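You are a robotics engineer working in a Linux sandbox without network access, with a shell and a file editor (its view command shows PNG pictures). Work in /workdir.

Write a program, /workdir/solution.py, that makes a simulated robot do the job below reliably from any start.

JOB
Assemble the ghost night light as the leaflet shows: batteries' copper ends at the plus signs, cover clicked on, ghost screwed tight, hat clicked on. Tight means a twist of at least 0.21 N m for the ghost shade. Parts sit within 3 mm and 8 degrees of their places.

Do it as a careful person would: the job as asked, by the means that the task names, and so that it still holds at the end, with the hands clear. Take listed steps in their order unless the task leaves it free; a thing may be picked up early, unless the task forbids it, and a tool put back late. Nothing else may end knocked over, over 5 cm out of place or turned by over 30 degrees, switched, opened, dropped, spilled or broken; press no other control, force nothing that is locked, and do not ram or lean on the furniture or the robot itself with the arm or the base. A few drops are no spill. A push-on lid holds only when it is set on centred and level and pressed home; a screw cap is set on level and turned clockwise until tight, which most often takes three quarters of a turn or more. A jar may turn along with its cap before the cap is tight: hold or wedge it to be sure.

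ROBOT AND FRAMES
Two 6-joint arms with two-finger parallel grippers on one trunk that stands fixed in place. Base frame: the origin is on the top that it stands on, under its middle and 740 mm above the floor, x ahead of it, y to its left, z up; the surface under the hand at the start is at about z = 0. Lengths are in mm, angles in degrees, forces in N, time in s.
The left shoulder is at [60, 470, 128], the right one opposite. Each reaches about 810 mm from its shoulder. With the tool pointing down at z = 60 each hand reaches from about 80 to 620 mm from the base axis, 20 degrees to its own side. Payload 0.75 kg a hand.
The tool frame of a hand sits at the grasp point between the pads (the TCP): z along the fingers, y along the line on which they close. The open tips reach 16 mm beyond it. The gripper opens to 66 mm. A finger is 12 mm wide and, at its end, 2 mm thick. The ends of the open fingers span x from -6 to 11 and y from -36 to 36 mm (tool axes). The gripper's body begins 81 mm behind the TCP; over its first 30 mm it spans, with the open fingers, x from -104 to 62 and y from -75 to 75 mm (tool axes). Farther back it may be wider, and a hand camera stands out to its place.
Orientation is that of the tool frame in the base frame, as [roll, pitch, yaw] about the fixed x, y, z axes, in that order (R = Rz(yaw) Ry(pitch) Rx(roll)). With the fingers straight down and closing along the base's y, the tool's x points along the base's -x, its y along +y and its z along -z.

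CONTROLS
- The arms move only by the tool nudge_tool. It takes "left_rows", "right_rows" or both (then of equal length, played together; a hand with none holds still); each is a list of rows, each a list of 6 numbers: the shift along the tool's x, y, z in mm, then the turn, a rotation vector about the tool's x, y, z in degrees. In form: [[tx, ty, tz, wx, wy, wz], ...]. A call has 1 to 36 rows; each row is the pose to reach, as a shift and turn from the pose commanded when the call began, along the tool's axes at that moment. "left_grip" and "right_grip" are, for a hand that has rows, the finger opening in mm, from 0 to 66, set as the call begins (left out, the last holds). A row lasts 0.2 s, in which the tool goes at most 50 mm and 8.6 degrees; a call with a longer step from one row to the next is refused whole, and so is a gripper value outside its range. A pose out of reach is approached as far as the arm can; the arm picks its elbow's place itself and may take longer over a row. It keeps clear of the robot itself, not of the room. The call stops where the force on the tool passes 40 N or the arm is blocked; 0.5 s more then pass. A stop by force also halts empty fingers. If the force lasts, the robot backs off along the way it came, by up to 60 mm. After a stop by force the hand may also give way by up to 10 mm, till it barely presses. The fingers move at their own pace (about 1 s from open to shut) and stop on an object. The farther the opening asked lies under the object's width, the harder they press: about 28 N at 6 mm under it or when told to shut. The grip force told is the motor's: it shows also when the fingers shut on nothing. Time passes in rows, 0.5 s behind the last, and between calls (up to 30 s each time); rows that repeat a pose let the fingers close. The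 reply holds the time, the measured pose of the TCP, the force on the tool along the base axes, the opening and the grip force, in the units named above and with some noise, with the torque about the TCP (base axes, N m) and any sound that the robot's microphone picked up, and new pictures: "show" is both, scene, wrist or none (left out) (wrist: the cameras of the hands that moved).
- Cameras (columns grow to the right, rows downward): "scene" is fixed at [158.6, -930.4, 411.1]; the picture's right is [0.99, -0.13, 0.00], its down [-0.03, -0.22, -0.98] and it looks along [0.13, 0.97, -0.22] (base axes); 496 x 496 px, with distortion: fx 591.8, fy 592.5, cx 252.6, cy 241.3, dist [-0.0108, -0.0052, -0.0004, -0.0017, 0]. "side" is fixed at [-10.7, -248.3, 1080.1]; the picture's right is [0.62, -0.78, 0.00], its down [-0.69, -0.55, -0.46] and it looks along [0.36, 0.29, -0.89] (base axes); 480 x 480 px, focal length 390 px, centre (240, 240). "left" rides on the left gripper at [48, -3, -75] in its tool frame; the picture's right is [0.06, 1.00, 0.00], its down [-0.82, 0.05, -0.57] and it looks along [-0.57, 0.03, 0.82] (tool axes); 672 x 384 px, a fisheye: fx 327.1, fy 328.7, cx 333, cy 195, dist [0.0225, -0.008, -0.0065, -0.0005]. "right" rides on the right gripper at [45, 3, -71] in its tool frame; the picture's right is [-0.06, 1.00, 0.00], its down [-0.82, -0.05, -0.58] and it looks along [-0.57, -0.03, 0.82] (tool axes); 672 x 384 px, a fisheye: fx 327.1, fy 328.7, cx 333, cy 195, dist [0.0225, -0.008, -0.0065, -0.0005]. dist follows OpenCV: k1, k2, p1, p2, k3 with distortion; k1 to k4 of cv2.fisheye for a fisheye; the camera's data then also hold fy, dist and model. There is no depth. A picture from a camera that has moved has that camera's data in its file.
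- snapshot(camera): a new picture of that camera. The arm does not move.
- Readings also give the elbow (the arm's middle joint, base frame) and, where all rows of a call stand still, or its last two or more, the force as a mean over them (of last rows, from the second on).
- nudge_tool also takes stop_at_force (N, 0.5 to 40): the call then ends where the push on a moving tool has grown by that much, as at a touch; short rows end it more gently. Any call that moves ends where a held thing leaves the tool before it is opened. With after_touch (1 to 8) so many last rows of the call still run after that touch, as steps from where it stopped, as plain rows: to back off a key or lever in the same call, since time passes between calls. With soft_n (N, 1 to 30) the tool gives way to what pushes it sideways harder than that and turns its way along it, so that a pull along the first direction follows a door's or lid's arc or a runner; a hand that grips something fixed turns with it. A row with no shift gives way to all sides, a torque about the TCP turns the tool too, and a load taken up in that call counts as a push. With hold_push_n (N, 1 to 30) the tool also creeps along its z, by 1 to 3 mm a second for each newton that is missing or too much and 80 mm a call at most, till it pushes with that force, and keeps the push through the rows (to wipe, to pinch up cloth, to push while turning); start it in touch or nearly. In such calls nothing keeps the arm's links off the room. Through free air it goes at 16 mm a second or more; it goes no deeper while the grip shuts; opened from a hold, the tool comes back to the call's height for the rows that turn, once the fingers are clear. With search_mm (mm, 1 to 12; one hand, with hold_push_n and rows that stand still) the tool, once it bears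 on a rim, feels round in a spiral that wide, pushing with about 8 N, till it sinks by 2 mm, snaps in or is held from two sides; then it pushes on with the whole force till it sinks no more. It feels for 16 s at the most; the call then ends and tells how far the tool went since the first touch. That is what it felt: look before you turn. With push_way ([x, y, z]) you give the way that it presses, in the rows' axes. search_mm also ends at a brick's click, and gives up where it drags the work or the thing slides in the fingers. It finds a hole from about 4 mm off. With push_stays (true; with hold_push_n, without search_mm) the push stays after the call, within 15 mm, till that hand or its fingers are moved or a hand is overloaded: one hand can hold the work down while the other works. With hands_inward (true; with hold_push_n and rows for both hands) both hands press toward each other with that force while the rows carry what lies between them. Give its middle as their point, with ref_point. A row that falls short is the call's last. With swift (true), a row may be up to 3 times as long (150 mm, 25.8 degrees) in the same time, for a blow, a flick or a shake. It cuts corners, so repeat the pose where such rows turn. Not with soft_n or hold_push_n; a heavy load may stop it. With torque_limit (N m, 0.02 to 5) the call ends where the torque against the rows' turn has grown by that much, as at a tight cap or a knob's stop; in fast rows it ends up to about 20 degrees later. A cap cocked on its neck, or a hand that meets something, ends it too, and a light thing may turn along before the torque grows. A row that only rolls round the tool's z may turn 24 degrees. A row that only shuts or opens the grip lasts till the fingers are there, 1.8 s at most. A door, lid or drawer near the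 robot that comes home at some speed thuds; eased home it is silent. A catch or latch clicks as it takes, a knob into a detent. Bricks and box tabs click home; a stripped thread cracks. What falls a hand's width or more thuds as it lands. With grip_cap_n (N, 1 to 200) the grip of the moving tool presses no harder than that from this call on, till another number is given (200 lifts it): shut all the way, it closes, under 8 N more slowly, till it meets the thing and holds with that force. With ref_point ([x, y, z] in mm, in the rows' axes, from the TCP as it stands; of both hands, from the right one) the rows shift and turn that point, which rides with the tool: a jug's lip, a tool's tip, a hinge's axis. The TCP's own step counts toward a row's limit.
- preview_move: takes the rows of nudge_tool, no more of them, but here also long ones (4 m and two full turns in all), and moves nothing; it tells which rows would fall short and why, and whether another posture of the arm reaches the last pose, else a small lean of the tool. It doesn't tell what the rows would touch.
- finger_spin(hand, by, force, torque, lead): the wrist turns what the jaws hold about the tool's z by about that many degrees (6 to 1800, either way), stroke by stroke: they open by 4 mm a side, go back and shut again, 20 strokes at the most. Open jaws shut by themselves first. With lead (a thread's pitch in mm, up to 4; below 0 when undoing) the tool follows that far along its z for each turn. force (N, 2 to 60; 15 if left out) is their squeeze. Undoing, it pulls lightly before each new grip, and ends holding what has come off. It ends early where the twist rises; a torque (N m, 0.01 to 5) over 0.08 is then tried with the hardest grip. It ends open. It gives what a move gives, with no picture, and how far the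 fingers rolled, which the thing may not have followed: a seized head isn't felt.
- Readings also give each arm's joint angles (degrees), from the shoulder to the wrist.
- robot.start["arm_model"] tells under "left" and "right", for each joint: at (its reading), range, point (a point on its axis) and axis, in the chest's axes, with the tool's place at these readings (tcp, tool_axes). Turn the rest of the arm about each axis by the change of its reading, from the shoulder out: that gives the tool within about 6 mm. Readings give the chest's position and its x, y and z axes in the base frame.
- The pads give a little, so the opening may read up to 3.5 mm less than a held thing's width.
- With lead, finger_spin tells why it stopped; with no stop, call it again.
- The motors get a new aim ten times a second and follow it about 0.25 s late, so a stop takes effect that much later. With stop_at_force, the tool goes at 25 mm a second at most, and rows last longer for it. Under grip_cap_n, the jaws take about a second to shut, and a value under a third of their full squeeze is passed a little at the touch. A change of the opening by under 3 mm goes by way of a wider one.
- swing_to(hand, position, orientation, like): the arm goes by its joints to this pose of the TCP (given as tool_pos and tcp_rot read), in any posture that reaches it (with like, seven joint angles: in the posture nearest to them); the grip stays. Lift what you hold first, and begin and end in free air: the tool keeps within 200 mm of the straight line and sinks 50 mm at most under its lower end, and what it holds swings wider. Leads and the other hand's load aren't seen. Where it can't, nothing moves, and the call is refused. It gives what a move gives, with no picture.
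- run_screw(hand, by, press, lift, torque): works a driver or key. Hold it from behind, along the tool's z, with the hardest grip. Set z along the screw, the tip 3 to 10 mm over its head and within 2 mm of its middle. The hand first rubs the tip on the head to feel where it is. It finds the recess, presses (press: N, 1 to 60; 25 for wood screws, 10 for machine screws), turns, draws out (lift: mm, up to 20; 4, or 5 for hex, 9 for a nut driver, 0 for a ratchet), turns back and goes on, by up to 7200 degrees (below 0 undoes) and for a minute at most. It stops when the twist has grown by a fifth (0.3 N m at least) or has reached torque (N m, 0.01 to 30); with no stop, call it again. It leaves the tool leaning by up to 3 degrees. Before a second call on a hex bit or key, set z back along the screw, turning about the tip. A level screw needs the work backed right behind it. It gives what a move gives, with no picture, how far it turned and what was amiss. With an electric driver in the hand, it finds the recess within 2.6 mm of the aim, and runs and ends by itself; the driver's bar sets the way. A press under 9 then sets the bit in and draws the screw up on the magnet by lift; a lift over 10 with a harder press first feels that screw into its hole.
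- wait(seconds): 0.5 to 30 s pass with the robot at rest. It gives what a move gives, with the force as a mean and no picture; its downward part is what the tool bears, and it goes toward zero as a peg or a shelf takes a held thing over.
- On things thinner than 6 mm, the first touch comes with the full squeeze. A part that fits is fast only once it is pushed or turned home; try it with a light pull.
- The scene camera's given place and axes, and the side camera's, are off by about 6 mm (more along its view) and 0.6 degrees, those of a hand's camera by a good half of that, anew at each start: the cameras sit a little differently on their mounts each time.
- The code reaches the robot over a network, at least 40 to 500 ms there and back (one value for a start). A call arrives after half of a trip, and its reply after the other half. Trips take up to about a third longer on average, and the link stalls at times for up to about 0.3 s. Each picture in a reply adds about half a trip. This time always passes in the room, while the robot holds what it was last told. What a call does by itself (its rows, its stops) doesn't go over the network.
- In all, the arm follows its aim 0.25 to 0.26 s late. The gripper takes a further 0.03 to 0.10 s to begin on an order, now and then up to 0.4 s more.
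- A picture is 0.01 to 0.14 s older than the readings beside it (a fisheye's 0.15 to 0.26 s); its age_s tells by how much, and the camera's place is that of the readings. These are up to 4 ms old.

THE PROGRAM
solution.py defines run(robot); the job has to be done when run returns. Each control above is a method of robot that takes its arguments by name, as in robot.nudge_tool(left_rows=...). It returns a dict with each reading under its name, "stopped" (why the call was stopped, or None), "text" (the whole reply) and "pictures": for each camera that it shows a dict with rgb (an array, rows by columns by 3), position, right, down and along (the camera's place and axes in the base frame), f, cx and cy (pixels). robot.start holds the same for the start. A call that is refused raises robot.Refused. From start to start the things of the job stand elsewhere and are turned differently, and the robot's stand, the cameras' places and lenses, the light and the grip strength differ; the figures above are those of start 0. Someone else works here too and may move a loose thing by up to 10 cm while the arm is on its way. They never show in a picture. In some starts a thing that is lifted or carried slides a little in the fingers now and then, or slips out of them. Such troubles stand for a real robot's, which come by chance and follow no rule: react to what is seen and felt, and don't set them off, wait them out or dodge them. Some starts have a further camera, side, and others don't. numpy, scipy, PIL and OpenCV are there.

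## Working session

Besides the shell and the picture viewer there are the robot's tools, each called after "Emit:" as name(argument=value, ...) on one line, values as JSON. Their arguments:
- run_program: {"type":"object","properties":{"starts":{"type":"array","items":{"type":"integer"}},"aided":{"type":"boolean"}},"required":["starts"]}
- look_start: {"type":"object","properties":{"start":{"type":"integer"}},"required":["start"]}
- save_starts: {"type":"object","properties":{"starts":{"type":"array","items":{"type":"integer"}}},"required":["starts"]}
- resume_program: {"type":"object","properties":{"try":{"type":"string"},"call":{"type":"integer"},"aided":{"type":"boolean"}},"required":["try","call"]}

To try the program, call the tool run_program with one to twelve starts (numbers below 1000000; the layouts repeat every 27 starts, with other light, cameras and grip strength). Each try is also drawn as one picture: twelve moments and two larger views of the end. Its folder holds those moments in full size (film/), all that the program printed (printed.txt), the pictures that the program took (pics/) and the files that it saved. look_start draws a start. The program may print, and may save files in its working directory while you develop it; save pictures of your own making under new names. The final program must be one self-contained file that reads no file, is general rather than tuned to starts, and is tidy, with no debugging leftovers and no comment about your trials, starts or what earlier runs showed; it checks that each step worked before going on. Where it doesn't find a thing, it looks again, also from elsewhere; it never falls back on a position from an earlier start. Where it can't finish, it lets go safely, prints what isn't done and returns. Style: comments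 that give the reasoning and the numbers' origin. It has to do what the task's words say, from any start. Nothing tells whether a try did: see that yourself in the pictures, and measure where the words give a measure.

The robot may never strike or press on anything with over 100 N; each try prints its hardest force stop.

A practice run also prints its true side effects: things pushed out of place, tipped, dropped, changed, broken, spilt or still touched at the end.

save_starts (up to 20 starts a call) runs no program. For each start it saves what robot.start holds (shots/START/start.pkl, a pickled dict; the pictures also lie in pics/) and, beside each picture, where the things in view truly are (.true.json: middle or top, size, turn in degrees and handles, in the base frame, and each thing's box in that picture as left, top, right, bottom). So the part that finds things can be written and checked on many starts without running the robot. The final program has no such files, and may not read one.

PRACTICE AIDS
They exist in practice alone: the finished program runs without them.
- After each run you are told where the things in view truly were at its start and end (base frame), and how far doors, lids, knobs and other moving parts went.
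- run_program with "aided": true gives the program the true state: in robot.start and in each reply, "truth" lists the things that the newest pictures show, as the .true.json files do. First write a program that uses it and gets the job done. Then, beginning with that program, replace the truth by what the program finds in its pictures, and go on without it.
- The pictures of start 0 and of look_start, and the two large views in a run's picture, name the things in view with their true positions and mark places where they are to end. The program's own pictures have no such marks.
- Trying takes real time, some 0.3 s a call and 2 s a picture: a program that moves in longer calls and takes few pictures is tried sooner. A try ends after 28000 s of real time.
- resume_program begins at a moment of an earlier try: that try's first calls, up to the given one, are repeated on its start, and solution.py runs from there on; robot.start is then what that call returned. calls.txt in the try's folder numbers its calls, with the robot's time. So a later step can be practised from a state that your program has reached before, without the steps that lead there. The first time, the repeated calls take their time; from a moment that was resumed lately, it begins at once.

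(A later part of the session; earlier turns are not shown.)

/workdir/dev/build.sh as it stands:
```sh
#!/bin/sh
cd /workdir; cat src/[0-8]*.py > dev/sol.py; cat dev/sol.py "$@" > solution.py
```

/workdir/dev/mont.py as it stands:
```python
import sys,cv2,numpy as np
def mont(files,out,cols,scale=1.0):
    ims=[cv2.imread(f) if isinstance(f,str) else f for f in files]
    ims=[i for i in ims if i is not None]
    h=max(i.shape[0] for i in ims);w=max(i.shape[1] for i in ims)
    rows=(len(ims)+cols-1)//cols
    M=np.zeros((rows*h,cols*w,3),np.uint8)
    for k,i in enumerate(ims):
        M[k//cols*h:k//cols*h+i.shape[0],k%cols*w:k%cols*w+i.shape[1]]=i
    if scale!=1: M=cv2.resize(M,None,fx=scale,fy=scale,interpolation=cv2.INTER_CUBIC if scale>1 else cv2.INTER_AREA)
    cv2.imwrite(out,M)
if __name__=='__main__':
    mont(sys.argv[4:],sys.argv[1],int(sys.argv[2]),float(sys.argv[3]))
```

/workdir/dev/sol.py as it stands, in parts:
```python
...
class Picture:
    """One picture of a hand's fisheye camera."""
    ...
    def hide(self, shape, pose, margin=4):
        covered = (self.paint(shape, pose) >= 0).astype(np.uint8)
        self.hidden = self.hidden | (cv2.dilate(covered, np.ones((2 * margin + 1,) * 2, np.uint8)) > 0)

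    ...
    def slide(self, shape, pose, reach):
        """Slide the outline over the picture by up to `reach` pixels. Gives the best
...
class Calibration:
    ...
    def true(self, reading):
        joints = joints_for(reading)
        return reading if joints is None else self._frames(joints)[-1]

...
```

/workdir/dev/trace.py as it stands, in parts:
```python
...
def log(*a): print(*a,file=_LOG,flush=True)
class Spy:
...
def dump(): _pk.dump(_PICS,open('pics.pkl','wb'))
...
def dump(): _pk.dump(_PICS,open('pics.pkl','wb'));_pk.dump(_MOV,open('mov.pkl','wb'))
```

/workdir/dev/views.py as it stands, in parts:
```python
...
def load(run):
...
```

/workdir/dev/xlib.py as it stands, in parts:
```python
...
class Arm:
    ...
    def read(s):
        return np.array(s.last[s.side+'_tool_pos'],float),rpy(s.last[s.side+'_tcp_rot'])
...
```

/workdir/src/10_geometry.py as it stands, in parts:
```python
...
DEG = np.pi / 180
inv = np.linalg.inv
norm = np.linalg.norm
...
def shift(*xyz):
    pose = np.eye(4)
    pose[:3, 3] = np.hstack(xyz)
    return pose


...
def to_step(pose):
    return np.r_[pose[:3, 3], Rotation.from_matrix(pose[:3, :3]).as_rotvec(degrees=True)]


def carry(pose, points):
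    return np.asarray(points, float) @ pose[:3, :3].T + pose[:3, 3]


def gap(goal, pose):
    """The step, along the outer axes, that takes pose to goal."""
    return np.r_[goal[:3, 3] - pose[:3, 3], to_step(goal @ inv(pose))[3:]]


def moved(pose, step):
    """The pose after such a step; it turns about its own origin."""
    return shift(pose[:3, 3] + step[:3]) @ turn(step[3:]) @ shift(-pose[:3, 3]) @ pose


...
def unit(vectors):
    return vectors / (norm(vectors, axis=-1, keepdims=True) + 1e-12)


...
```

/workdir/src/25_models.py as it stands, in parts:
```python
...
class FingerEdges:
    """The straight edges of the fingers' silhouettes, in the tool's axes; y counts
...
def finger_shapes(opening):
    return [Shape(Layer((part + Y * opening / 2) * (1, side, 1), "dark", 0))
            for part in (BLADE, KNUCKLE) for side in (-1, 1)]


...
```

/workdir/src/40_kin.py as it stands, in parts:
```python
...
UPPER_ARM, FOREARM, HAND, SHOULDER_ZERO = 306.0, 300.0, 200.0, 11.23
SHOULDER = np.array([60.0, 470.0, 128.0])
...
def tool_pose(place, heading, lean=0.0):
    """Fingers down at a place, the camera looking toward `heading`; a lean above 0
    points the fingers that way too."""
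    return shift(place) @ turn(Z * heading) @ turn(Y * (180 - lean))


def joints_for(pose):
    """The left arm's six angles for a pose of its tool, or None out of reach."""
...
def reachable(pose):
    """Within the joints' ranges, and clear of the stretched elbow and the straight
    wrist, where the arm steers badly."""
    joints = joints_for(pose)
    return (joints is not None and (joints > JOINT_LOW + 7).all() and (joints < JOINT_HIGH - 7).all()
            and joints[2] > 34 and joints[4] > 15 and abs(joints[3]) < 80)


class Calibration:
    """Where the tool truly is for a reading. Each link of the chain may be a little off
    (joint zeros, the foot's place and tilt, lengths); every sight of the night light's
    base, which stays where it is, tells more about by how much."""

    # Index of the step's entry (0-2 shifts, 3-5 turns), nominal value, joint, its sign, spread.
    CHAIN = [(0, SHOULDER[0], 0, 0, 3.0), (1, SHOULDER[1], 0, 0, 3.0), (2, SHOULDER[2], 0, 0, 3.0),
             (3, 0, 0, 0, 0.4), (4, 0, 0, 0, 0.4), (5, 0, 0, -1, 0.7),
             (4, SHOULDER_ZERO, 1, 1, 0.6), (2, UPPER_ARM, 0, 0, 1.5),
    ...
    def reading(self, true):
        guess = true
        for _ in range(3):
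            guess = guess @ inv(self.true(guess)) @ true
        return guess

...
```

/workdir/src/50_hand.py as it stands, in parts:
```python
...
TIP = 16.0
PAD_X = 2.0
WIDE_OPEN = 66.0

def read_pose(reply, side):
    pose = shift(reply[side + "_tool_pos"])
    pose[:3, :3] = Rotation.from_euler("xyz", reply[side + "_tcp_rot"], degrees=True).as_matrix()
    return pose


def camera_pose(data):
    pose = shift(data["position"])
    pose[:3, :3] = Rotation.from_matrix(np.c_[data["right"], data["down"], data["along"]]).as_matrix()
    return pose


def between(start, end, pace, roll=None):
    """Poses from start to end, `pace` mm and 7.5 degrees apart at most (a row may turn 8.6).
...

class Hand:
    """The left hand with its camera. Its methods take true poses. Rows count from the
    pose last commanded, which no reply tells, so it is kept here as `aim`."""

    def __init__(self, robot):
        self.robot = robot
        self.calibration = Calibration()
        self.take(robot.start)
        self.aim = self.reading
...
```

```bash
cd /workdir && cat dev/x4.py; echo ------; cat dev/x8.py; echo ------; cat dev/x9.py; echo -----; grep -n "def rmove" -A14 dev/x6.py; echo ----; cat dev/t.py dev/views.py dev/runpics.py dev/lp.py; ls runs
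```

```text
def truth(H,name): return [t for t in H.reply['truth'] if t['name']==name]
def tpose(t,z): return shift(t['centre'][:2],z)@turn(Z*t['yaw'])
def tr(H,name): log('TRUTH',[(t['centre'],t['yaw'],t['tilt'],t['foot_top_z']) for t in truth(H,name)])
S=base_shape((-1,-1))
def see_base(H,p,base,S=S,reach=12):
    sc,T=p.slide(S,inv(p.pose)@base,reach);F=p.fit(S,T,[10,10,10,3,3,3],T,(8,6,4,3,2,2))
    if F.match>.7:H.calibration.learn(p.reading,H.mount@F.pose,F.weight)
    log('base',p.index,gap(p.pose@F.pose,base),round(F.match,2),round(F.seen,2));p.pose=H.pose@H.mount
    F=p.fit(S,inv(p.pose)@H.calibration.base,[2,2,1,.2,.2,1],F.pose,(3,2))
    return p.pose@F.pose
def see(H,shape,T0,spread,reach=20):
    p=H.look();sc,T=p.slide(shape,inv(p.pose)@T0,reach);F=p.fit(shape,inv(p.pose)@T0,spread,T,(8,6,4,3,2,2));log('see',p.index,gap(p.pose@F.pose,T0),round(F.match,2),round(F.seen,2))
    return p.pose@F.pose,p
def prep(robot):
    H=Hand(robot);b=truth(H,'night light base')[0];base=shift(b['centre'][:2],0)
    for i,(hd,ln,d) in enumerate(((0,-20,(0,0,170)),(-90,-20,(0,0,150)),(-160,-10,(10,10,140)),(40,0,(-25,-25,140)))):
        H.travel(tool_pose(base[:3,3]+d,hd,ln))
        if i==0:
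            p=H.look(False);F=FingerEdges(H.opening);sc,T=p.slide(F,inv(H.mount),40);f=p.fit(F,inv(H.mount),[4,4,4,.2,.2,.2],T,(20,14,10,6,4,2,2));H.mount=inv(f.pose);log('mount',f.match,gap(H.mount,H.given_mount))
        see_base(H,H.look(),base,reach=40);base=H.calibration.base
    return H
def pick(H,shape,T,hd,z,opening,spread,up=30):
    G=lambda T:tool_pose((*T[:2,3],z),hd(T))@shift(-PAD_X,0,0)
    H.travel(raised(H.pose,140-H.pose[2,3]),raised(G(T),140-z),raised(G(T),up+30),grip=opening)
    T,p=see(H,shape,T,spread,50)
    H.settle(raised(G(T),up),within=1,height_within=5)
    T,p=see(H,shape,T,spread)
    H.settle(raised(G(T),10),within=.7,height_within=3);H.settle(G(T),within=.8,height_within=1)
    T,p=see(H,shape,T,spread,6)
    H.grip(0);held=inv(H.pose)@T;log('held',to_step(turn(Y*180)@held))
    H.travel(raised(H.pose,60),pace=15)
    T,p=see(H,shape,H.pose@held,[2,2,2,4,4,4],10);held=inv(H.pose)@T;log('held',to_step(turn(Y*180)@held))
    return held
def hover(H,shape,held,local,up,S=S,high=130):
    goal=H.calibration.base@local@inv(held)
    H.travel(raised(H.pose,high-H.pose[2,3]),raised(goal,high-goal[2,3]),raised(goal,up[0]))
    for u in up[1:]:
        T,p=see(H,shape,H.pose@held,[1,1,1,2,2,2],6);held=inv(H.pose)@T;log('held',to_step(turn(Y*180)@held))
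        p.hide(shape,inv(H.mount)@held);base=see_base(H,p,H.calibration.base,S);goal=base@local@inv(held)
        log('settle',H.settle(raised(goal,u),held[:3,3],height_within=3),gap(H.pose@held,goal@held))
    return goal,held
def batteries(H):
    for t,x in zip(truth(H,'green battery'),(-15,15)):
        held=pick(H,BATTERY,tpose(t,7.2),lambda T:wrapped(bearing(T[:,0])+45,180)-45,18.5,34,[8,8,1.5,.01,1,10])
        goal,held=hover(H,BATTERY,held,shift(x,0,14)@turn(Z*-90),(50,28,20));tr(H,'green battery')
        for k in range(10):
            e=gap(goal,H.pose);e[2]=-4
            H.nudge(e);log('down',gap(H.pose,goal));tr(H,'green battery')
            if H.reply['left_ft_force'][2]>24:break
        H.look();H.grip(22);H.look();H.travel(raised(H.pose,60),pace=10);H.look();tr(H,'green battery')
def main(robot):
    H=prep(robot);batteries(H)
def run(robot):
    try: main(Spy(robot))
    finally: dump()
------
def toff(H): return H.calibration.base[:3,3]-np.r_[truth(H,'night light base')[0]['centre'][:2],0]
def down(H,goal,name,fmax,step=2.5,n=16):
    for k in range(n):
        e=gap(goal,H.pose)*(H.reply['left_ft_force'][2]<9);e[2]=-step
        H.nudge(e);log('down',gap(H.pose,goal),[(t['centre'],t['tilt']) for t in truth(H,name)],np.round(H.reply['left_ft_force']),H.reply.get('heard',''))
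        if H.reply['left_ft_force'][2]>fmax or 'heard' in H.reply:break
def pick2(H,shape,name,i,z0,*a,pre=np.eye(4),**k):
    off=shift(toff(H));T=lambda:off@tpose(truth(H,name)[i],z0)@pre
    H.travel(raised(H.pose,200-H.pose[2,3]),tool_pose((*T()[:2,3],200),a[0](T())))
    return pick(H,shape,T(),*a,**k)
def main(robot):
    global PAD_X;PAD_X=1
    H=prep(robot)
    for i,x in enumerate((-15,15)):
        held=pick2(H,BATTERY,'green battery',i,7.2,lambda T:wrapped(bearing(T[:,0])+45,180)-45,18.5,34,[8,8,1.5,.01,1,10])
        goal,held=hover(H,BATTERY,held,shift(x,0,16)@turn(Z*-90),(50,28,18));down(H,goal,'green battery',25)
        H.grip(22);H.travel(raised(H.pose,60),pace=10);H.look();tr(H,'green battery')
    held=pick2(H,COVER,'bulb cover',0,0,lambda T:wrapped(bearing(T[:,0])+45,180)-45,26,60,[8,8,1.5,2,2,10])
    goal=min((H.calibration.base@shift(0,0,26)@turn(Z*y)@inv(held) for y in(-90,90)),key=lambda g:abs(joints_for(g)[5]))
    H.travel(raised(H.pose,130-H.pose[2,3]),raised(goal,80),raised(goal,25));H.look()
    H.settle(raised(goal,10),held[:3,3],height_within=2);down(H,goal,'bulb cover',32)
    H.grip(55);H.travel(raised(H.pose,90),pace=10);H.look();tr(H,'bulb cover')
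    PAD_X=0
    held=pick2(H,GHOST,'ghost shade',0,0,lambda T:-60,64,66,[8,8,1.5,.3,.3,10],up=60,pre=turn(Z*-81));tr(H,'ghost shade')
    goal=H.calibration.base@shift(0,0,42)@turn(Z*(bearing((H.pose@held)[:,0])))@inv(held)
    H.travel(raised(H.pose,60),raised(goal,70),raised(goal,30));H.look()
    H.settle(raised(goal,12),held[:3,3],height_within=2);down(H,goal,'ghost shade',12)
    H.grip(66);tr(H,'ghost shade')
    c=H.calibration.base[:3,3]+(0,0,103);b=bearing(c-SHOULDER)
    done=False
    for stroke in range(3):
        G=tool_pose(c,b+160);H.travel(G);H.settle(G);H.look();tr(H,'ghost shade');H.grip(0)
        H.nudge([0,0,-4,0,0,0])
        for k in range(16):
            ok=H.send([H.aim@shift(0,0,j*5/120)@turn(Z*j*5) for j in(1,2,3,4,4,4)],torque_limit=.3)
            log('turn',k,H.reply['left_moment'],to_step(inv(H.reading)@H.aim)[5].round(2),[(t['centre'],t['yaw'],t['tilt']) for t in truth(H,'ghost shade')+truth(H,'night light base')],np.round(H.reply['left_ft_force']),H.reply.get('heard',''))
            if not ok: done=True;break
        if done:
          for k in range(4):
            H.send([H.aim@turn(Z*1)]*3)
            log('tight',k,H.reply['left_moment'],to_step(inv(H.reading)@H.aim)[5].round(2),[(t['centre'],t['yaw'],t['tilt']) for t in truth(H,'ghost shade')+truth(H,'night light base')],np.round(H.reply['left_ft_force']),H.reply.get('heard',''))
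        H.grip(66)
        if done:break
    H.travel(raised(H.pose,90),pace=10);H.look();tr(H,'ghost shade')
    held=pick2(H,HAT,'witch hat',0,0,lambda T:-120,20,46,[8,8,1.5,.3,.3,.01],up=45);tr(H,'witch hat')
    goal=H.calibration.base@shift(0,0,39+88)@turn(Z*(bearing((H.pose@held)[:,0])))@inv(held)
    H.travel(raised(H.pose,130),raised(goal,60),raised(goal,35));H.look()
    H.settle(raised(goal,14),held[:3,3],height_within=2);H.look();down(H,goal,'witch hat',25)
    H.look();H.grip(46);H.travel(raised(H.pose,70),pace=10);H.look();tr(H,'witch hat');tr(H,'ghost shade')
------
def pivot(H,d,dz=0,yaw=0):
    arm=H.aim[:3,2]*HAND;d=np.r_[d[:2],0];w=np.cross(arm,d)/HAND**2
    return np.r_[np.cross(w,arm)+(0,0,dz),w/DEG+(0,0,yaw)]
def main(robot):
    H=Hand(robot);rng=np.random.default_rng(1);R={}
    for k in range(8):
        c=np.array([(311,183,130),(361,183,130),(200,250,130),(250,30,130)][k%4])+rng.uniform(-10,10,3);c[2]=rng.uniform(125,140);hd=rng.uniform(-150,50)
        G=tool_pose(c,hd)
        for S in range(4):
            H.travel(shift(rng.uniform(-20,0),rng.uniform(0,20),60)@G,raised(G,30));E=[]
            H.nudge(gap(raised(G,12),H.pose));H.nudge(gap(G,H.pose))
            for it in range(6):
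                m=gap(G,H.pose);E.append(m)
                if norm(m[:2])<.4: break
                if S==0: H.nudge(m)
                if S==1: H.nudge(m*(.6,.6,0,0,0,.6))
                if S==2: H.nudge(pivot(H,m,0,m[5]))
                if S==3: H.nudge(pivot(H,m,2.5*(it==0),m[5]))
            e=gap(G,H.pose);robot.wait(seconds=1.5);H.send([H.aim]);R.setdefault(S,[]).append((len(E),norm(E[0][:2]),norm(e[:2]),e[2],norm(e[3:5]),norm((gap(G,H.pose)-e)[:2]),(gap(G,H.pose)-e)[2]))
    np.set_printoptions(precision=2)
    for S in R: log('S',S,np.mean(R[S],0),np.max(np.abs(R[S]),0))
-----
----
import json,glob,pickle,sys,time
from sol import *
import sol
from mont import mont
from cam import gam,crop
np.set_printoptions(precision=2,suppress=True,linewidth=170)
def rd(r,side='left'):
    T=shift(r[side+'_tool_pos']);T[:3,:3]=Rotation.from_euler('xyz',r[side+'_tcp_rot'],degrees=True).as_matrix();return T
def loadpic(f):
    d=json.load(open(f[:-4]+'.json'));bgr=cv2.imread(f);d['rgb']=bgr[...,::-1];p=Picture(d);p.bgr=bgr;p.file=f;p.data=d
    p.given=shift(d['position']);p.given[:3,:3]=Rotation.from_matrix(np.array([d['right'],d['down'],d['along']]).T).as_matrix();return p
def overlay(p,items,k=2,g=.6,hid=False,box=None):
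    im=gam(p.bgr,g)
    if hid: im[p.hidden]=im[p.hidden]*[1,.7,.7]
    im=cv2.resize(im,None,fx=k,fy=k,interpolation=cv2.INTER_CUBIC)
    for sh,T in items:
        _,px,n,c=p._trace(sh,T);v=p.in_sight(px);d,ok=p._edges(px,n,c,2)
        for u,a,b in zip(px,v,ok&(abs(d)<1.2)):
            cv2.circle(im,tuple(int(z) for z in np.round(((u+.5)*k-.5)*8)),10,((0,255,0) if b else (0,0,255)) if a else (255,128,0),-1,cv2.LINE_AA,3)
    if box: im=im[int(box[1]*k):int(box[3]*k),int(box[0]*k):int(box[2]*k)]
    return im
def mountfit(p,M0,w):
    F=FingerEdges(w);sc,T=p.slide(F,inv(M0),40)
    return p.fit(F,inv(M0),[4,4,4,.2,.2,.2],T,(20,14,10,6,4,2,2))
from t import *
def load(run):
    P=pickle.load(open(run+'/pics.pkl','rb'));V=pickle.load(open(run+'/views.pkl','rb'))
    fs=sorted(f for f in glob.glob(run+'/pics/*_left.png') if '/000_' not in f)
    assert len(fs)==len(P),(len(fs),len(P))
    out=[]
    for name,i,t in V:
        p=loadpic(fs[i]);p.pose=P[i]['final'];p.mount=P[i]['mount']
        for s in finger_shapes(P[i]['opening']): p.hide(s,inv(P[i]['mount']))
        out.append((name,p,shift(t['centre'][:2],7.2 if 'batt' in name else 0)@turn(Z*t['yaw'])))
    return out
from t import *
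def runpics(run):
    P=pickle.load(open('runs/'+run+'/pics.pkl','rb'))
    fs=[f for f in glob.glob('runs/'+run+'/pics/*_left.png') if '/000_' not in f];fs.sort(key=lambda f:int(f.split('/')[-1].split('_')[0]));fs=fs[-len(P):]
    class L:
        def __len__(s): return len(P)
        def __getitem__(s,i):
            d=P[i];p=loadpic(fs[i]);p.pose=d.get('final',d['pose']);p.mount=d['mount'];p.d=d;p.reading=d['reading']
            for sh in finger_shapes(d['opening']): p.hide(sh,inv(d['mount']))
            return p
    return L()
import sys,glob,cv2
from mont import mont
from cam import gam
run=sys.argv[1];sel=sys.argv[2];cols=int(sys.argv[3]) if len(sys.argv)>3 else 3;sc=float(sys.argv[4]) if len(sys.argv)>4 else .75;g=float(sys.argv[5]) if len(sys.argv)>5 else .55
fs=sorted(f for f in glob.glob('runs/'+run+'/pics/*.png') if '/000_' not in f);fs.sort(key=lambda f:int(f.split('/')[-1].split('_')[0]))
I=list(range(len(fs)));I=sum([eval('I[%s]'%s) if ':' in s else [I[int(s)]] for s in sel.split(',')],[])
ims=[]
for i in I:
    im=gam(cv2.imread(fs[i]),g);cv2.putText(im,'%d %s'%(i,fs[i].split('/')[-1][:-4]),(5,20),0,.6,(0,255,255),2);ims.append(im)
mont(ims,'pics/m.png',cols,sc)
003_start26
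004_start0
005_start0
005_start1
005_start10
005_start3
005_start5
006_start10
006_start12
007_start3
008_start13
008_start5
009_start5
010_start5
011_start5
012_start10
013_start8
013_start9
```

View /workdir/start0/pics/000_side.png

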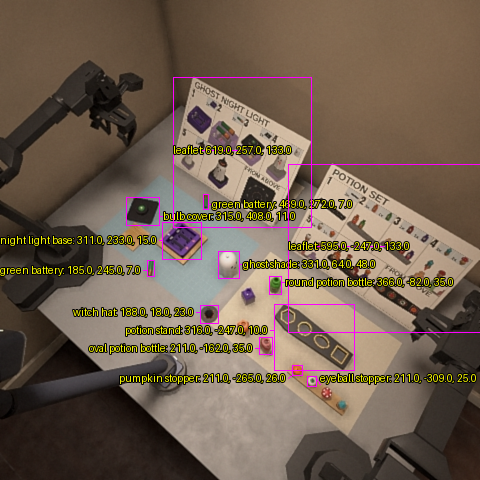

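```bash
cd /workdir && for r in 011_start5 012_start10; do echo == $r; grep -n "turn 15\|left_grip\|pop" runs/$r/log.txt | tail -14 | cut -c1-230; done; tail -3 runs/012_start10/calls.txt
```

```text
== 011_start5
3:  #3 t194 nudge [-0.5 -0.1 16.   0.   0.   0. ] {'left_grip': 66.0} @ [151.2, 202.2, 157.5] F [ 0  4 -7] Mz -0.04 g 66.0 0.1  
13:  #13 t204 nudge [-4.   1.7 -8.9 -0.4 -2.6 -0.1] {'left_grip': 0.0} @ [152.2, 197.3, 66.9] F [  5 -12  -4] Mz 0.02 g 51.6 25.8  
52:  #34 t471 nudge [-1.2 -1.2  0.3 -0.   0.2 -0.1] {'left_grip': 66.0} @ [312.6, 183.9, 62.1] F [  7 -10   8] Mz 0.09 g 66.0 0.1  
56:  #38 t479 nudge [-2.   2.6 95.   0.  -0.   0. ] {'left_grip': 46.0} @ [262.1, 72.3, 78.3] F [ 0 -3  5] Mz -0.03 g 46.0 0.0  
65:  #47 t487 nudge [-2.1 -1.2 18.6 -0.4  0.4 -0.1] {'left_grip': 0.0} @ [262.1, 68.3, 21.8] F [ 3  0 31] Mz -0.05 g 26.8 26.2  
74:  #54 t495 nudge [ 4.8  1.4 10.3  1.2  1.3 -0.3]  @ [310.3, 185.8, 166.0] F [-1  2  2] Mz 0.01 g 26.4 25.9 stopped in row 3 (left hand): the force on the tool passed its limit at 40 N (the readings are from after the stop); the
87:  #60 t502 nudge [ 0.1 -0.8  0.1 -0.1  0.  -0. ] {'left_grip': 46.0} @ [309.7, 185.3, 159.6] F [ 2 -2  5] Mz 0.01 g 46.4 0.1  {'stops so far': '1, the hardest at 40 N'}
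== 012_start10
218:  #168 t268 nudge [-8.  -7.  -1.   0.4 -0.   2. ] {'left_grip': 0.0} @ [318.4, 188.9, 101.1] F [  4 -17   6] Mz 0.05 g 52.9 29.0  
251:turn 15 [-0.1, 0.32, 0.05] -1.77 [([312.0, 186.0, 88.0], -179.0, 1), ([312.0, 184.0, 16.0], -90.0, 1)] [-3. -6.  5.] 
252:  #186 t305 nudge [-3.8 -2.2 -3.2 -0.6  0.6  1.8] {'left_grip': 66.0} @ [318.4, 196.9, 93.0] F [  8 -14   3] Mz 0.02 g 65.9 0.0  
263:  #197 t328 nudge [-7.3 -6.5  0.7  0.5 -0.3  2.1] {'left_grip': 0.0} @ [317.3, 189.3, 100.0] F [  6 -18   7] Mz 0.05 g 52.4 28.6  
296:turn 15 [-0.05, 0.28, 0.05] -2.07 [([312.0, 186.0, 86.0], -24.0, 2), ([312.0, 184.0, 16.0], -90.0, 2)] [-2. -9.  5.] 
297:  #215 t366 nudge [-3.2 -1.6 -3.4 -0.6  0.7  2.1] {'left_grip': 66.0} @ [317.7, 197.3, 91.6] F [  9 -15   2] Mz 0.06 g 65.9 0.0  
308:  #226 t389 nudge [-9.5 -7.   1.3  0.4 -0.4  2.1] {'left_grip': 0.0} @ [317.4, 189.3, 98.8] F [ 1 -9  1] Mz 0.02 g 51.0 29.0  
320:  #233 t403 nudge [ 0.   0.   0.2 -0.   0.  20. ] {'torque_limit': 0.3} @ [316.4, 191.4, 97.5] F [-4 -6  7] Mz 0.19 g 51.0 28.8  {'heard': 'pop'}
321:turn 5 [-0.11, 0.24, 0.19] -2.18 [([312.0, 185.0, 85.0], 2.0, 1), ([312.0, 184.0, 15.0], -90.0, 0)] [-4. -6.  7.] pop
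341:turn 15 [-0.27, 0.29, 0.17] -1.16 [([313.0, 186.0, 84.0], 163.0, 1), ([312.0, 184.0, 16.0], -90.0, 1)] [-1. -9.  4.] 
342:  #244 t426 nudge [-3.2 -2.8 -2.3 -0.6  0.7  1.2] {'left_grip': 66.0} @ [318.9, 198.1, 90.3] F [  8 -15   2] Mz 0.0 g 65.9 0.0  
346:  #248 t437 nudge [ -7.9  -1.4 104.6  -0.   -0.    1.1] {'left_grip': 46.0} @ [199.0, 27.9, 95.9] F [ 1 -3  7] Mz -0.03 g 45.9 0.0  
358:  #260 t453 nudge [13.4 -9.3 -0.4 -0.5  0.8  2. ] {'left_grip': 0.0} @ [189.9, 20.7, 14.3] F [ -1 -17   7] Mz 0.12 g 0.0 22.2  
400:  #287 t490 nudge [ 14.9  -2.7 -14.4  -2.1   0.3   1.8] {'left_grip': 46.0} @ [317.9, 209.6, 144.3] F [ 2 -4 14] Mz 0.09 g 45.4 0.0  
287 490.3 s nudge_tool
288 493.3 s nudge_tool
289 493.8 s snapshot
```

```bash
cd /workdir && cat > /tmp/a.py <<'E'
from t import *
np.set_printoptions(precision=0)
for s in range(27):
    r=pickle.load(open(f'shots/{s}/start.pkl','rb'))
    T={}
    for f in glob.glob(f'shots/{s}/**/*.true.json',recursive=True):
        d=json.load(open(f)); d=d['things'] if isinstance(d,dict) and 'things' in d else d
        for t in d: T[(t['name'],tuple(t.get('centre',t.get('top',()))))]=t
    c=[t for k,t in T.items() if k[0]=='bulb cover']
    print(s,np.array(r['left_tool_pos']),np.array(r['left_tcp_rot']),np.array(r['right_tool_pos']),np.array(r['right_tcp_rot']),[ (t['centre'],t['yaw']) for t in c])
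print(list(T.values())[0]); print([(k,t['size'],t['yaw']) for k,t in T.items()])
E
./py /tmp/a.py
```

```text
0 [357. 457. 284.] [180.  -0. 180.] [ 396. -470.  205.] [-180.   -0. -180.] [([315.0, 408.0, 11.0], 116.0)]
1 [292. 338. 308.] [ 180.   -0. -180.] [ 396. -470.  204.] [-180.   -1. -180.] [([442.0, 400.0, 11.0], 24.0)]
2 [347. 492. 339.] [ 180.   -0. -180.] [ 396. -469.  204.] [180.  -1. 180.] [([310.0, 455.0, 11.0], 132.0)]
3 [350. 427. 307.] [180.  -0. 180.] [ 396. -470.  205.] [-180.   -1. -180.] [([309.0, 464.0, 11.0], 179.0)]
4 [306. 341. 321.] [180.  -0. 180.] [ 396. -469.  204.] [ 180.   -1. -180.] [([341.0, 335.0, 11.0], -11.0)]
5 [337. 352. 243.] [180.  -0. 180.] [ 396. -469.  204.] [180.  -1. 180.] [([337.0, 384.0, 11.0], -67.0)]
6 [369. 427. 289.] [-180.   -1.  180.] [ 396. -469.  205.] [ 180.   -0. -180.] [([389.0, 319.0, 11.0], -109.0)]
7 [405. 428. 274.] [180.  -1. 180.] [290.   8. 218.] [-180.   -0. -180.] [([416.0, 368.0, 11.0], 159.0)]
8 [334. 430. 335.] [180.  -0. 180.] [ 396. -470.  204.] [180.  -1. 180.] [([435.0, 325.0, 11.0], 146.0)]
9 [268. 322. 348.] [180.  -0. 180.] [ 396. -471.  204.] [-180.   -1. -180.] [([380.0, 339.0, 11.0], -84.0)]
10 [310. 337. 342.] [ 180.   -0. -180.] [ 396. -470.  204.] [ 180.   -1. -180.] [([326.0, 381.0, 11.0], 29.0)]
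11 [319. 406. 341.] [ 180.   -0. -180.] [ 396. -470.  205.] [-180.   -0. -180.] [([470.0, 205.0, 11.0], -173.0)]
12 [317. 273. 267.] [180.  -0. 180.] [ 397. -606.  201.] [179.  -2. 180.] [([441.0, 382.0, 11.0], -129.0)]
13 [336. 494. 304.] [ 180.   -0. -180.] [ 396. -471.  205.] [-180.   -1. -180.] [([367.0, 335.0, 12.0], -113.0)]
14 [288. 396. 308.] [ 180.   -0. -180.] [ 396. -470.  205.] [-180.   -0. -180.] [([364.0, 302.0, 11.0], 3.0)]
15 [312. 352. 266.] [180.  -0. 180.] [ 396. -470.  205.] [-180.   -1.  180.] [([387.0, 398.0, 11.0], -57.0)]
16 [330. 351. 322.] [180.  -0. 180.] [ 396. -470.  205.] [-180.   -0.  180.] [([310.0, 397.0, 11.0], 2.0)]
17 [316. 376. 339.] [180.  -0. 180.] [ 396. -470.  205.] [-180.   -1. -180.] [([389.0, 379.0, 11.0], 111.0)]
18 [319. 321. 256.] [180.  -0. 180.] [ 396. -470.  204.] [180.  -1. 180.] [([374.0, 355.0, 11.0], -104.0)]
19 [314. 367. 256.] [180.  -0. 180.] [ 396. -470.  204.] [-180.   -1. -180.] [([456.0, 431.0, 11.0], 127.0)]
20 [289. 398. 280.] [ 180.   -0. -180.] [ 396. -470.  205.] [-180.   -0. -180.] [([461.0, 322.0, 11.0], -88.0)]
21 [310. 389. 256.] [180.  -0. 180.] [ 396. -470.  204.] [-180.   -1.  180.] [([378.0, 345.0, 11.0], -96.0)]
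22 [354. 437. 253.] [180.  -0. 180.] [290.   7. 215.] [-179.   -0.  180.] [([434.0, 353.0, 11.0], -129.0)]
23 [280. 357. 328.] [ 180.   -0. -180.] [290.   1. 215.] [-179.   -0. -180.] [([487.0, 381.0, 11.0], 61.0)]
24 [260. 396. 331.] [ 180.   -0. -180.] [ 396. -470.  204.] [-180.   -1.  180.] [([373.0, 337.0, 11.0], 129.0)]
25 [412. 430. 253.] [180.  -1. 180.] [290.   8. 215.] [-179.   -0. -180.] [([315.0, 361.0, 11.0], 162.0)]
26 [345. 445. 282.] [ 180.   -1. -180.] [290.   6. 215.] [-179.   -0. -180.] [([400.0, 344.0, 11.0], -143.0)]
{'name': 'green battery', 'centre': [234.0, 257.0, 10.0], 'size': [50.0, 14.0, 15.0], 'yaw': 106.0, 'tilt': 7, 'foot_top_z': [0.0, 21.0], 'box': [105, -69, 157, -32]}
[(('green battery', (234.0, 257.0, 10.0)), [50.0, 14.0, 15.0], 106.0), (('green battery', (338.0, 93.0, 7.0)), [50.0, 14.0, 15.0], -38.0), (('bulb cover', (400.0, 344.0, 11.0)), [88.0, 88.0, 22.0], -143.0), (('ghost shade', (435.0, 191.0, 48.0)), [61.0, 61.0, 96.0], 66.0), (('witch hat', (217.0, 136.0, 23.0)), [52.0, 52.0, 46.0], 81.0), (('square potion bottle', (291.0, -92.0, 35.0)), [30.0, 30.0, 70.0], -115.0), (('round potion bottle', (366.0, -132.0, 35.0)), [32.0, 32.0, 70.0], -70.0), (('six-sided potion bottle', (211.0, -137.0, 35.0)), [37.0, 32.0, 70.0], -75.0), (('night light base', (311.0, 183.0, 15.0)), [88.0, 88.0, 30.0], -90.0), (('oval potion bottle', (211.0, -212.0, 35.0)), [38.0, 25.0, 70.0], -110.0), (('potion stand', (316.0, -297.0, 10.0)), [228.0, 66.0, 20.0], -90.0), (('pumpkin stopper', (211.0, -315.0, 26.0)), [25.0, 25.0, 42.0], -90.0), (('leaflet', (620.0, 215.0, 133.0)), [420.0, 193.0, 265.0], -92.0), (('eyeball stopper', (211.0, -360.0, 25.0)), [23.0, 23.0, 39.0], -90.0), (('leaflet', (595.0, -297.0, 133.0)), [420.0, 193.0, 265.0], -90.0)]
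```

```bash
cd /workdir && cp -r src src_old && python3 - <<'E'
import re
s=open('src/40_kin.py').read()
s=s.replace('''class Calibration:''','''def within_reach(pose, stretch=585.0):
    """The pose, leaned about its TCP till the wrist is that near the shoulder. A row out of
    reach would shift the pose from which the next rows count."""
    axis = np.cross(unit((pose[:3, 3] - SHOULDER) * (1, 1, 0)), Z)
    for _ in range(120):
        if norm(carry(pose, -HAND * Z) - SHOULDER) <= stretch:
            break
        pose = moved(pose, np.r_[0, 0, 0, 0.5 * axis])
    return pose


class Calibration:''')
open('src/40_kin.py','w').write(s)
s=open('src/50_hand.py').read()
s=s[:s.index('class Hand:')].replace('PAD_X = 2.0\n','')
s+='''class Stopped(Exception):
    """The robot broke off a move: it met something, or lost what it held."""


class Hand:
    """The left hand with its camera. Its methods take true poses. Rows count from the
    pose last commanded, which no reply tells, so it is kept here as `aim`."""

    def __init__(self, robot):
        self.robot = robot
        self.calibration = Calibration()
        self.sounds = ""
        self.take(robot.start)
        self.aim = self.reading
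        self.given_mount = inv(self.reading) @ camera_pose(robot.start["pictures"]["left"])
        self.mount = self.given_mount
        self.mount_errors = []

    def take(self, reply):
        self.reply = reply
        self.reading = read_pose(reply, "left")
        self.opening = reply["left_grip_width"]
        self.push = reply["left_ft_force"][2]
        self.sounds += " " + reply.get("heard", "")
        return reply

    @property
    def pose(self):
        return self.calibration.true(self.reading)

    def look(self, at_fingers=False):
        """A picture with its true pose. The camera sits some mm off its given place on the
        hand; the fingers' edges, while nothing is near them, tell where."""
        data = self.robot.snapshot(camera="left")["pictures"]["left"]
        self.reading = camera_pose(data) @ inv(self.given_mount)
        picture = Picture(data)
        if at_fingers:
            edges, expected = FingerEdges(self.opening), inv(self.given_mount)
            fit = picture.fit(edges, expected, (4, 4, 4, 0.2, 0.2, 0.2), picture.slide(edges, expected, 40)[1],
                              (20, 14, 10, 6, 4, 2, 2))
            if fit.match > 0.6:
                self.mount_errors.append(gap(inv(fit.pose), self.given_mount))
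                self.mount = moved(self.given_mount, np.median(self.mount_errors, 0))
        picture.reading, picture.pose = self.reading, self.pose @ self.mount
        for shape in finger_shapes(self.opening):
            picture.hide(shape, inv(self.mount))
        return picture

    def send(self, aims, grip=None, **options):
        """Command these poses, a row each."""
        if grip is not None:
            options["left_grip"] = float(np.clip(grip, 0, WIDE_OPEN))
        for start in range(0, len(aims), 36):
            part = aims[start:start + 36]
            rows = [to_step(inv(self.aim) @ aim).tolist() for aim in part]
            if self.take(self.robot.nudge_tool(left_rows=rows, **options))["stopped"]:
                self.aim = self.reading
                raise Stopped(self.reply["stopped"])
            self.aim = part[-1]
            options.pop("left_grip", None)

    def travel(self, *poses, pace=35.0, **options):
        """Pass through poses. Two rows at rest at the end let the arm catch up."""
        aims = [self.aim]
        for pose in poses:
            goal = within_reach(self.calibration.reading(within_reach(pose)), 597)
            ends = joints_for(aims[-1]), joints_for(goal)
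            roll = None if any(end is None for end in ends) else (ends[1] - ends[0]) @ (1, 0, 0, -0.5, 0, -1)
            aims += between(aims[-1], goal, pace, roll)
        self.send(aims[1:] + aims[-1:] * 2, **options)

    def nudge(self, step, pace=8.0, **options):
        """Move the aim by a step along the base's axes, so that the joints' lag carries over."""
        aims = between(self.aim, within_reach(moved(self.aim, np.asarray(step, float)), 597), pace)
        self.send(aims + aims[-1:], **options)

    def approach(self, goal, **options):
        self.nudge(gap(goal, self.pose), **options)

    def align(self, goal, point, within=0.4):
        """Bring a point of the tool plumb over where goal has it. The big joints stick and
        then jump by 1 to 2 mm, so the last bit is made by swinging the hand about its wrist."""
        for _ in range(5):
            miss = gap(goal @ shift(point), self.pose @ shift(point))
            aside = miss[:3] * (1, 1, 0)
            if norm(aside) < within and abs(miss[5]) < 2 * within:
                return
            if norm(aside) > 3:
                self.nudge(np.r_[gap(goal, self.pose)[:2], 0, miss[3:]])
            else:
                arm = self.aim[:3, 2] * HAND
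                swing = np.cross(arm, aside) / (HAND * (HAND + point[2]))
                self.nudge(np.r_[np.cross(swing, arm), swing / DEG + Z * miss[5]])

    def grip(self, opening, **options):
        """Set the fingers; they take up to 1.4 s."""
        self.send([self.aim] * 5, grip=opening, **options)
        return self.opening


def park_right_arm(robot):
    """The job takes one hand; the other goes to its own side if it stands over the work."""
    start = read_pose(robot.start, "right")
    if start[1, 3] > -300:
        above = tool_pose((*start[:2, 3], 260), 0)
        poses = between(start, above, 40) + between(above, tool_pose((330, -420, 260), 0), 40)
        robot.nudge_tool(right_rows=[to_step(inv(start) @ pose).tolist() for pose in poses[:36]])


'''
open('src/50_hand.py','w').write(s)
E
cat > dev/y1.py <<'E'
def main(robot):
    park_right_arm(robot);H=Hand(robot)
    H.look(True)
    for place,hd,ln in (((400,360,250),-90,-22),((390,150,230),-90,-12),((210,130,240),-90,-15),((220,330,250),-90,-25),((300,230,250),0,-20),((320,230,230),-180,-10)):
        T=tool_pose(place,hd,ln);log(joints_for(T),gap(within_reach(T),T))
        H.travel(T);H.look(True)
    log(np.array(H.mount_errors))
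def run(robot):
    try: main(Spy(robot))
    finally: dump()
E
cat > /tmp/a.py <<'E'
from t import *
for place,hd,ln in (((400,360,250),-90,-22),((390,150,230),-90,-12),((210,130,240),-90,-15),((220,330,250),-90,-25),((300,230,250),0,-20),((320,230,230),-180,-10)):
    T=tool_pose(place,hd,ln);print(joints_for(T),gap(within_reach(T),T),reachable(within_reach(T)))
E
sed -i '/^_MOV=/,$d' dev/trace.py
dev/build.sh dev/trace.py dev/y1.py; ./py /tmp/a.py
```

```text
[ 28.54   5.36  81.93 -19.73 102.86 -64.17] [ 0.  0.  0. -0. -0.  0.] True
[ 47.61  28.64  49.28  -8.62 110.79 -44.84] [ 0.  0.  0.  0. -0.  0.] True
[ 69.05  11.95  73.48  -5.6  108.53 -22.08] [0. 0. 0. 0. 0. 0.] True
[ 54.53 -15.78 106.12 -15.11 109.8  -38.08] [ 0.  0.  0. -0.  0.  0.] True
[ 37.89   6.13  80.45  12.84 108.99  40.42] [ 0.  0.  0.  0. -0.  0.] True
[  46.81   -5.75   96.83   -7.34   82.11 -132.61] [ 0.  0.  0.  0.  0. -0.] True
```

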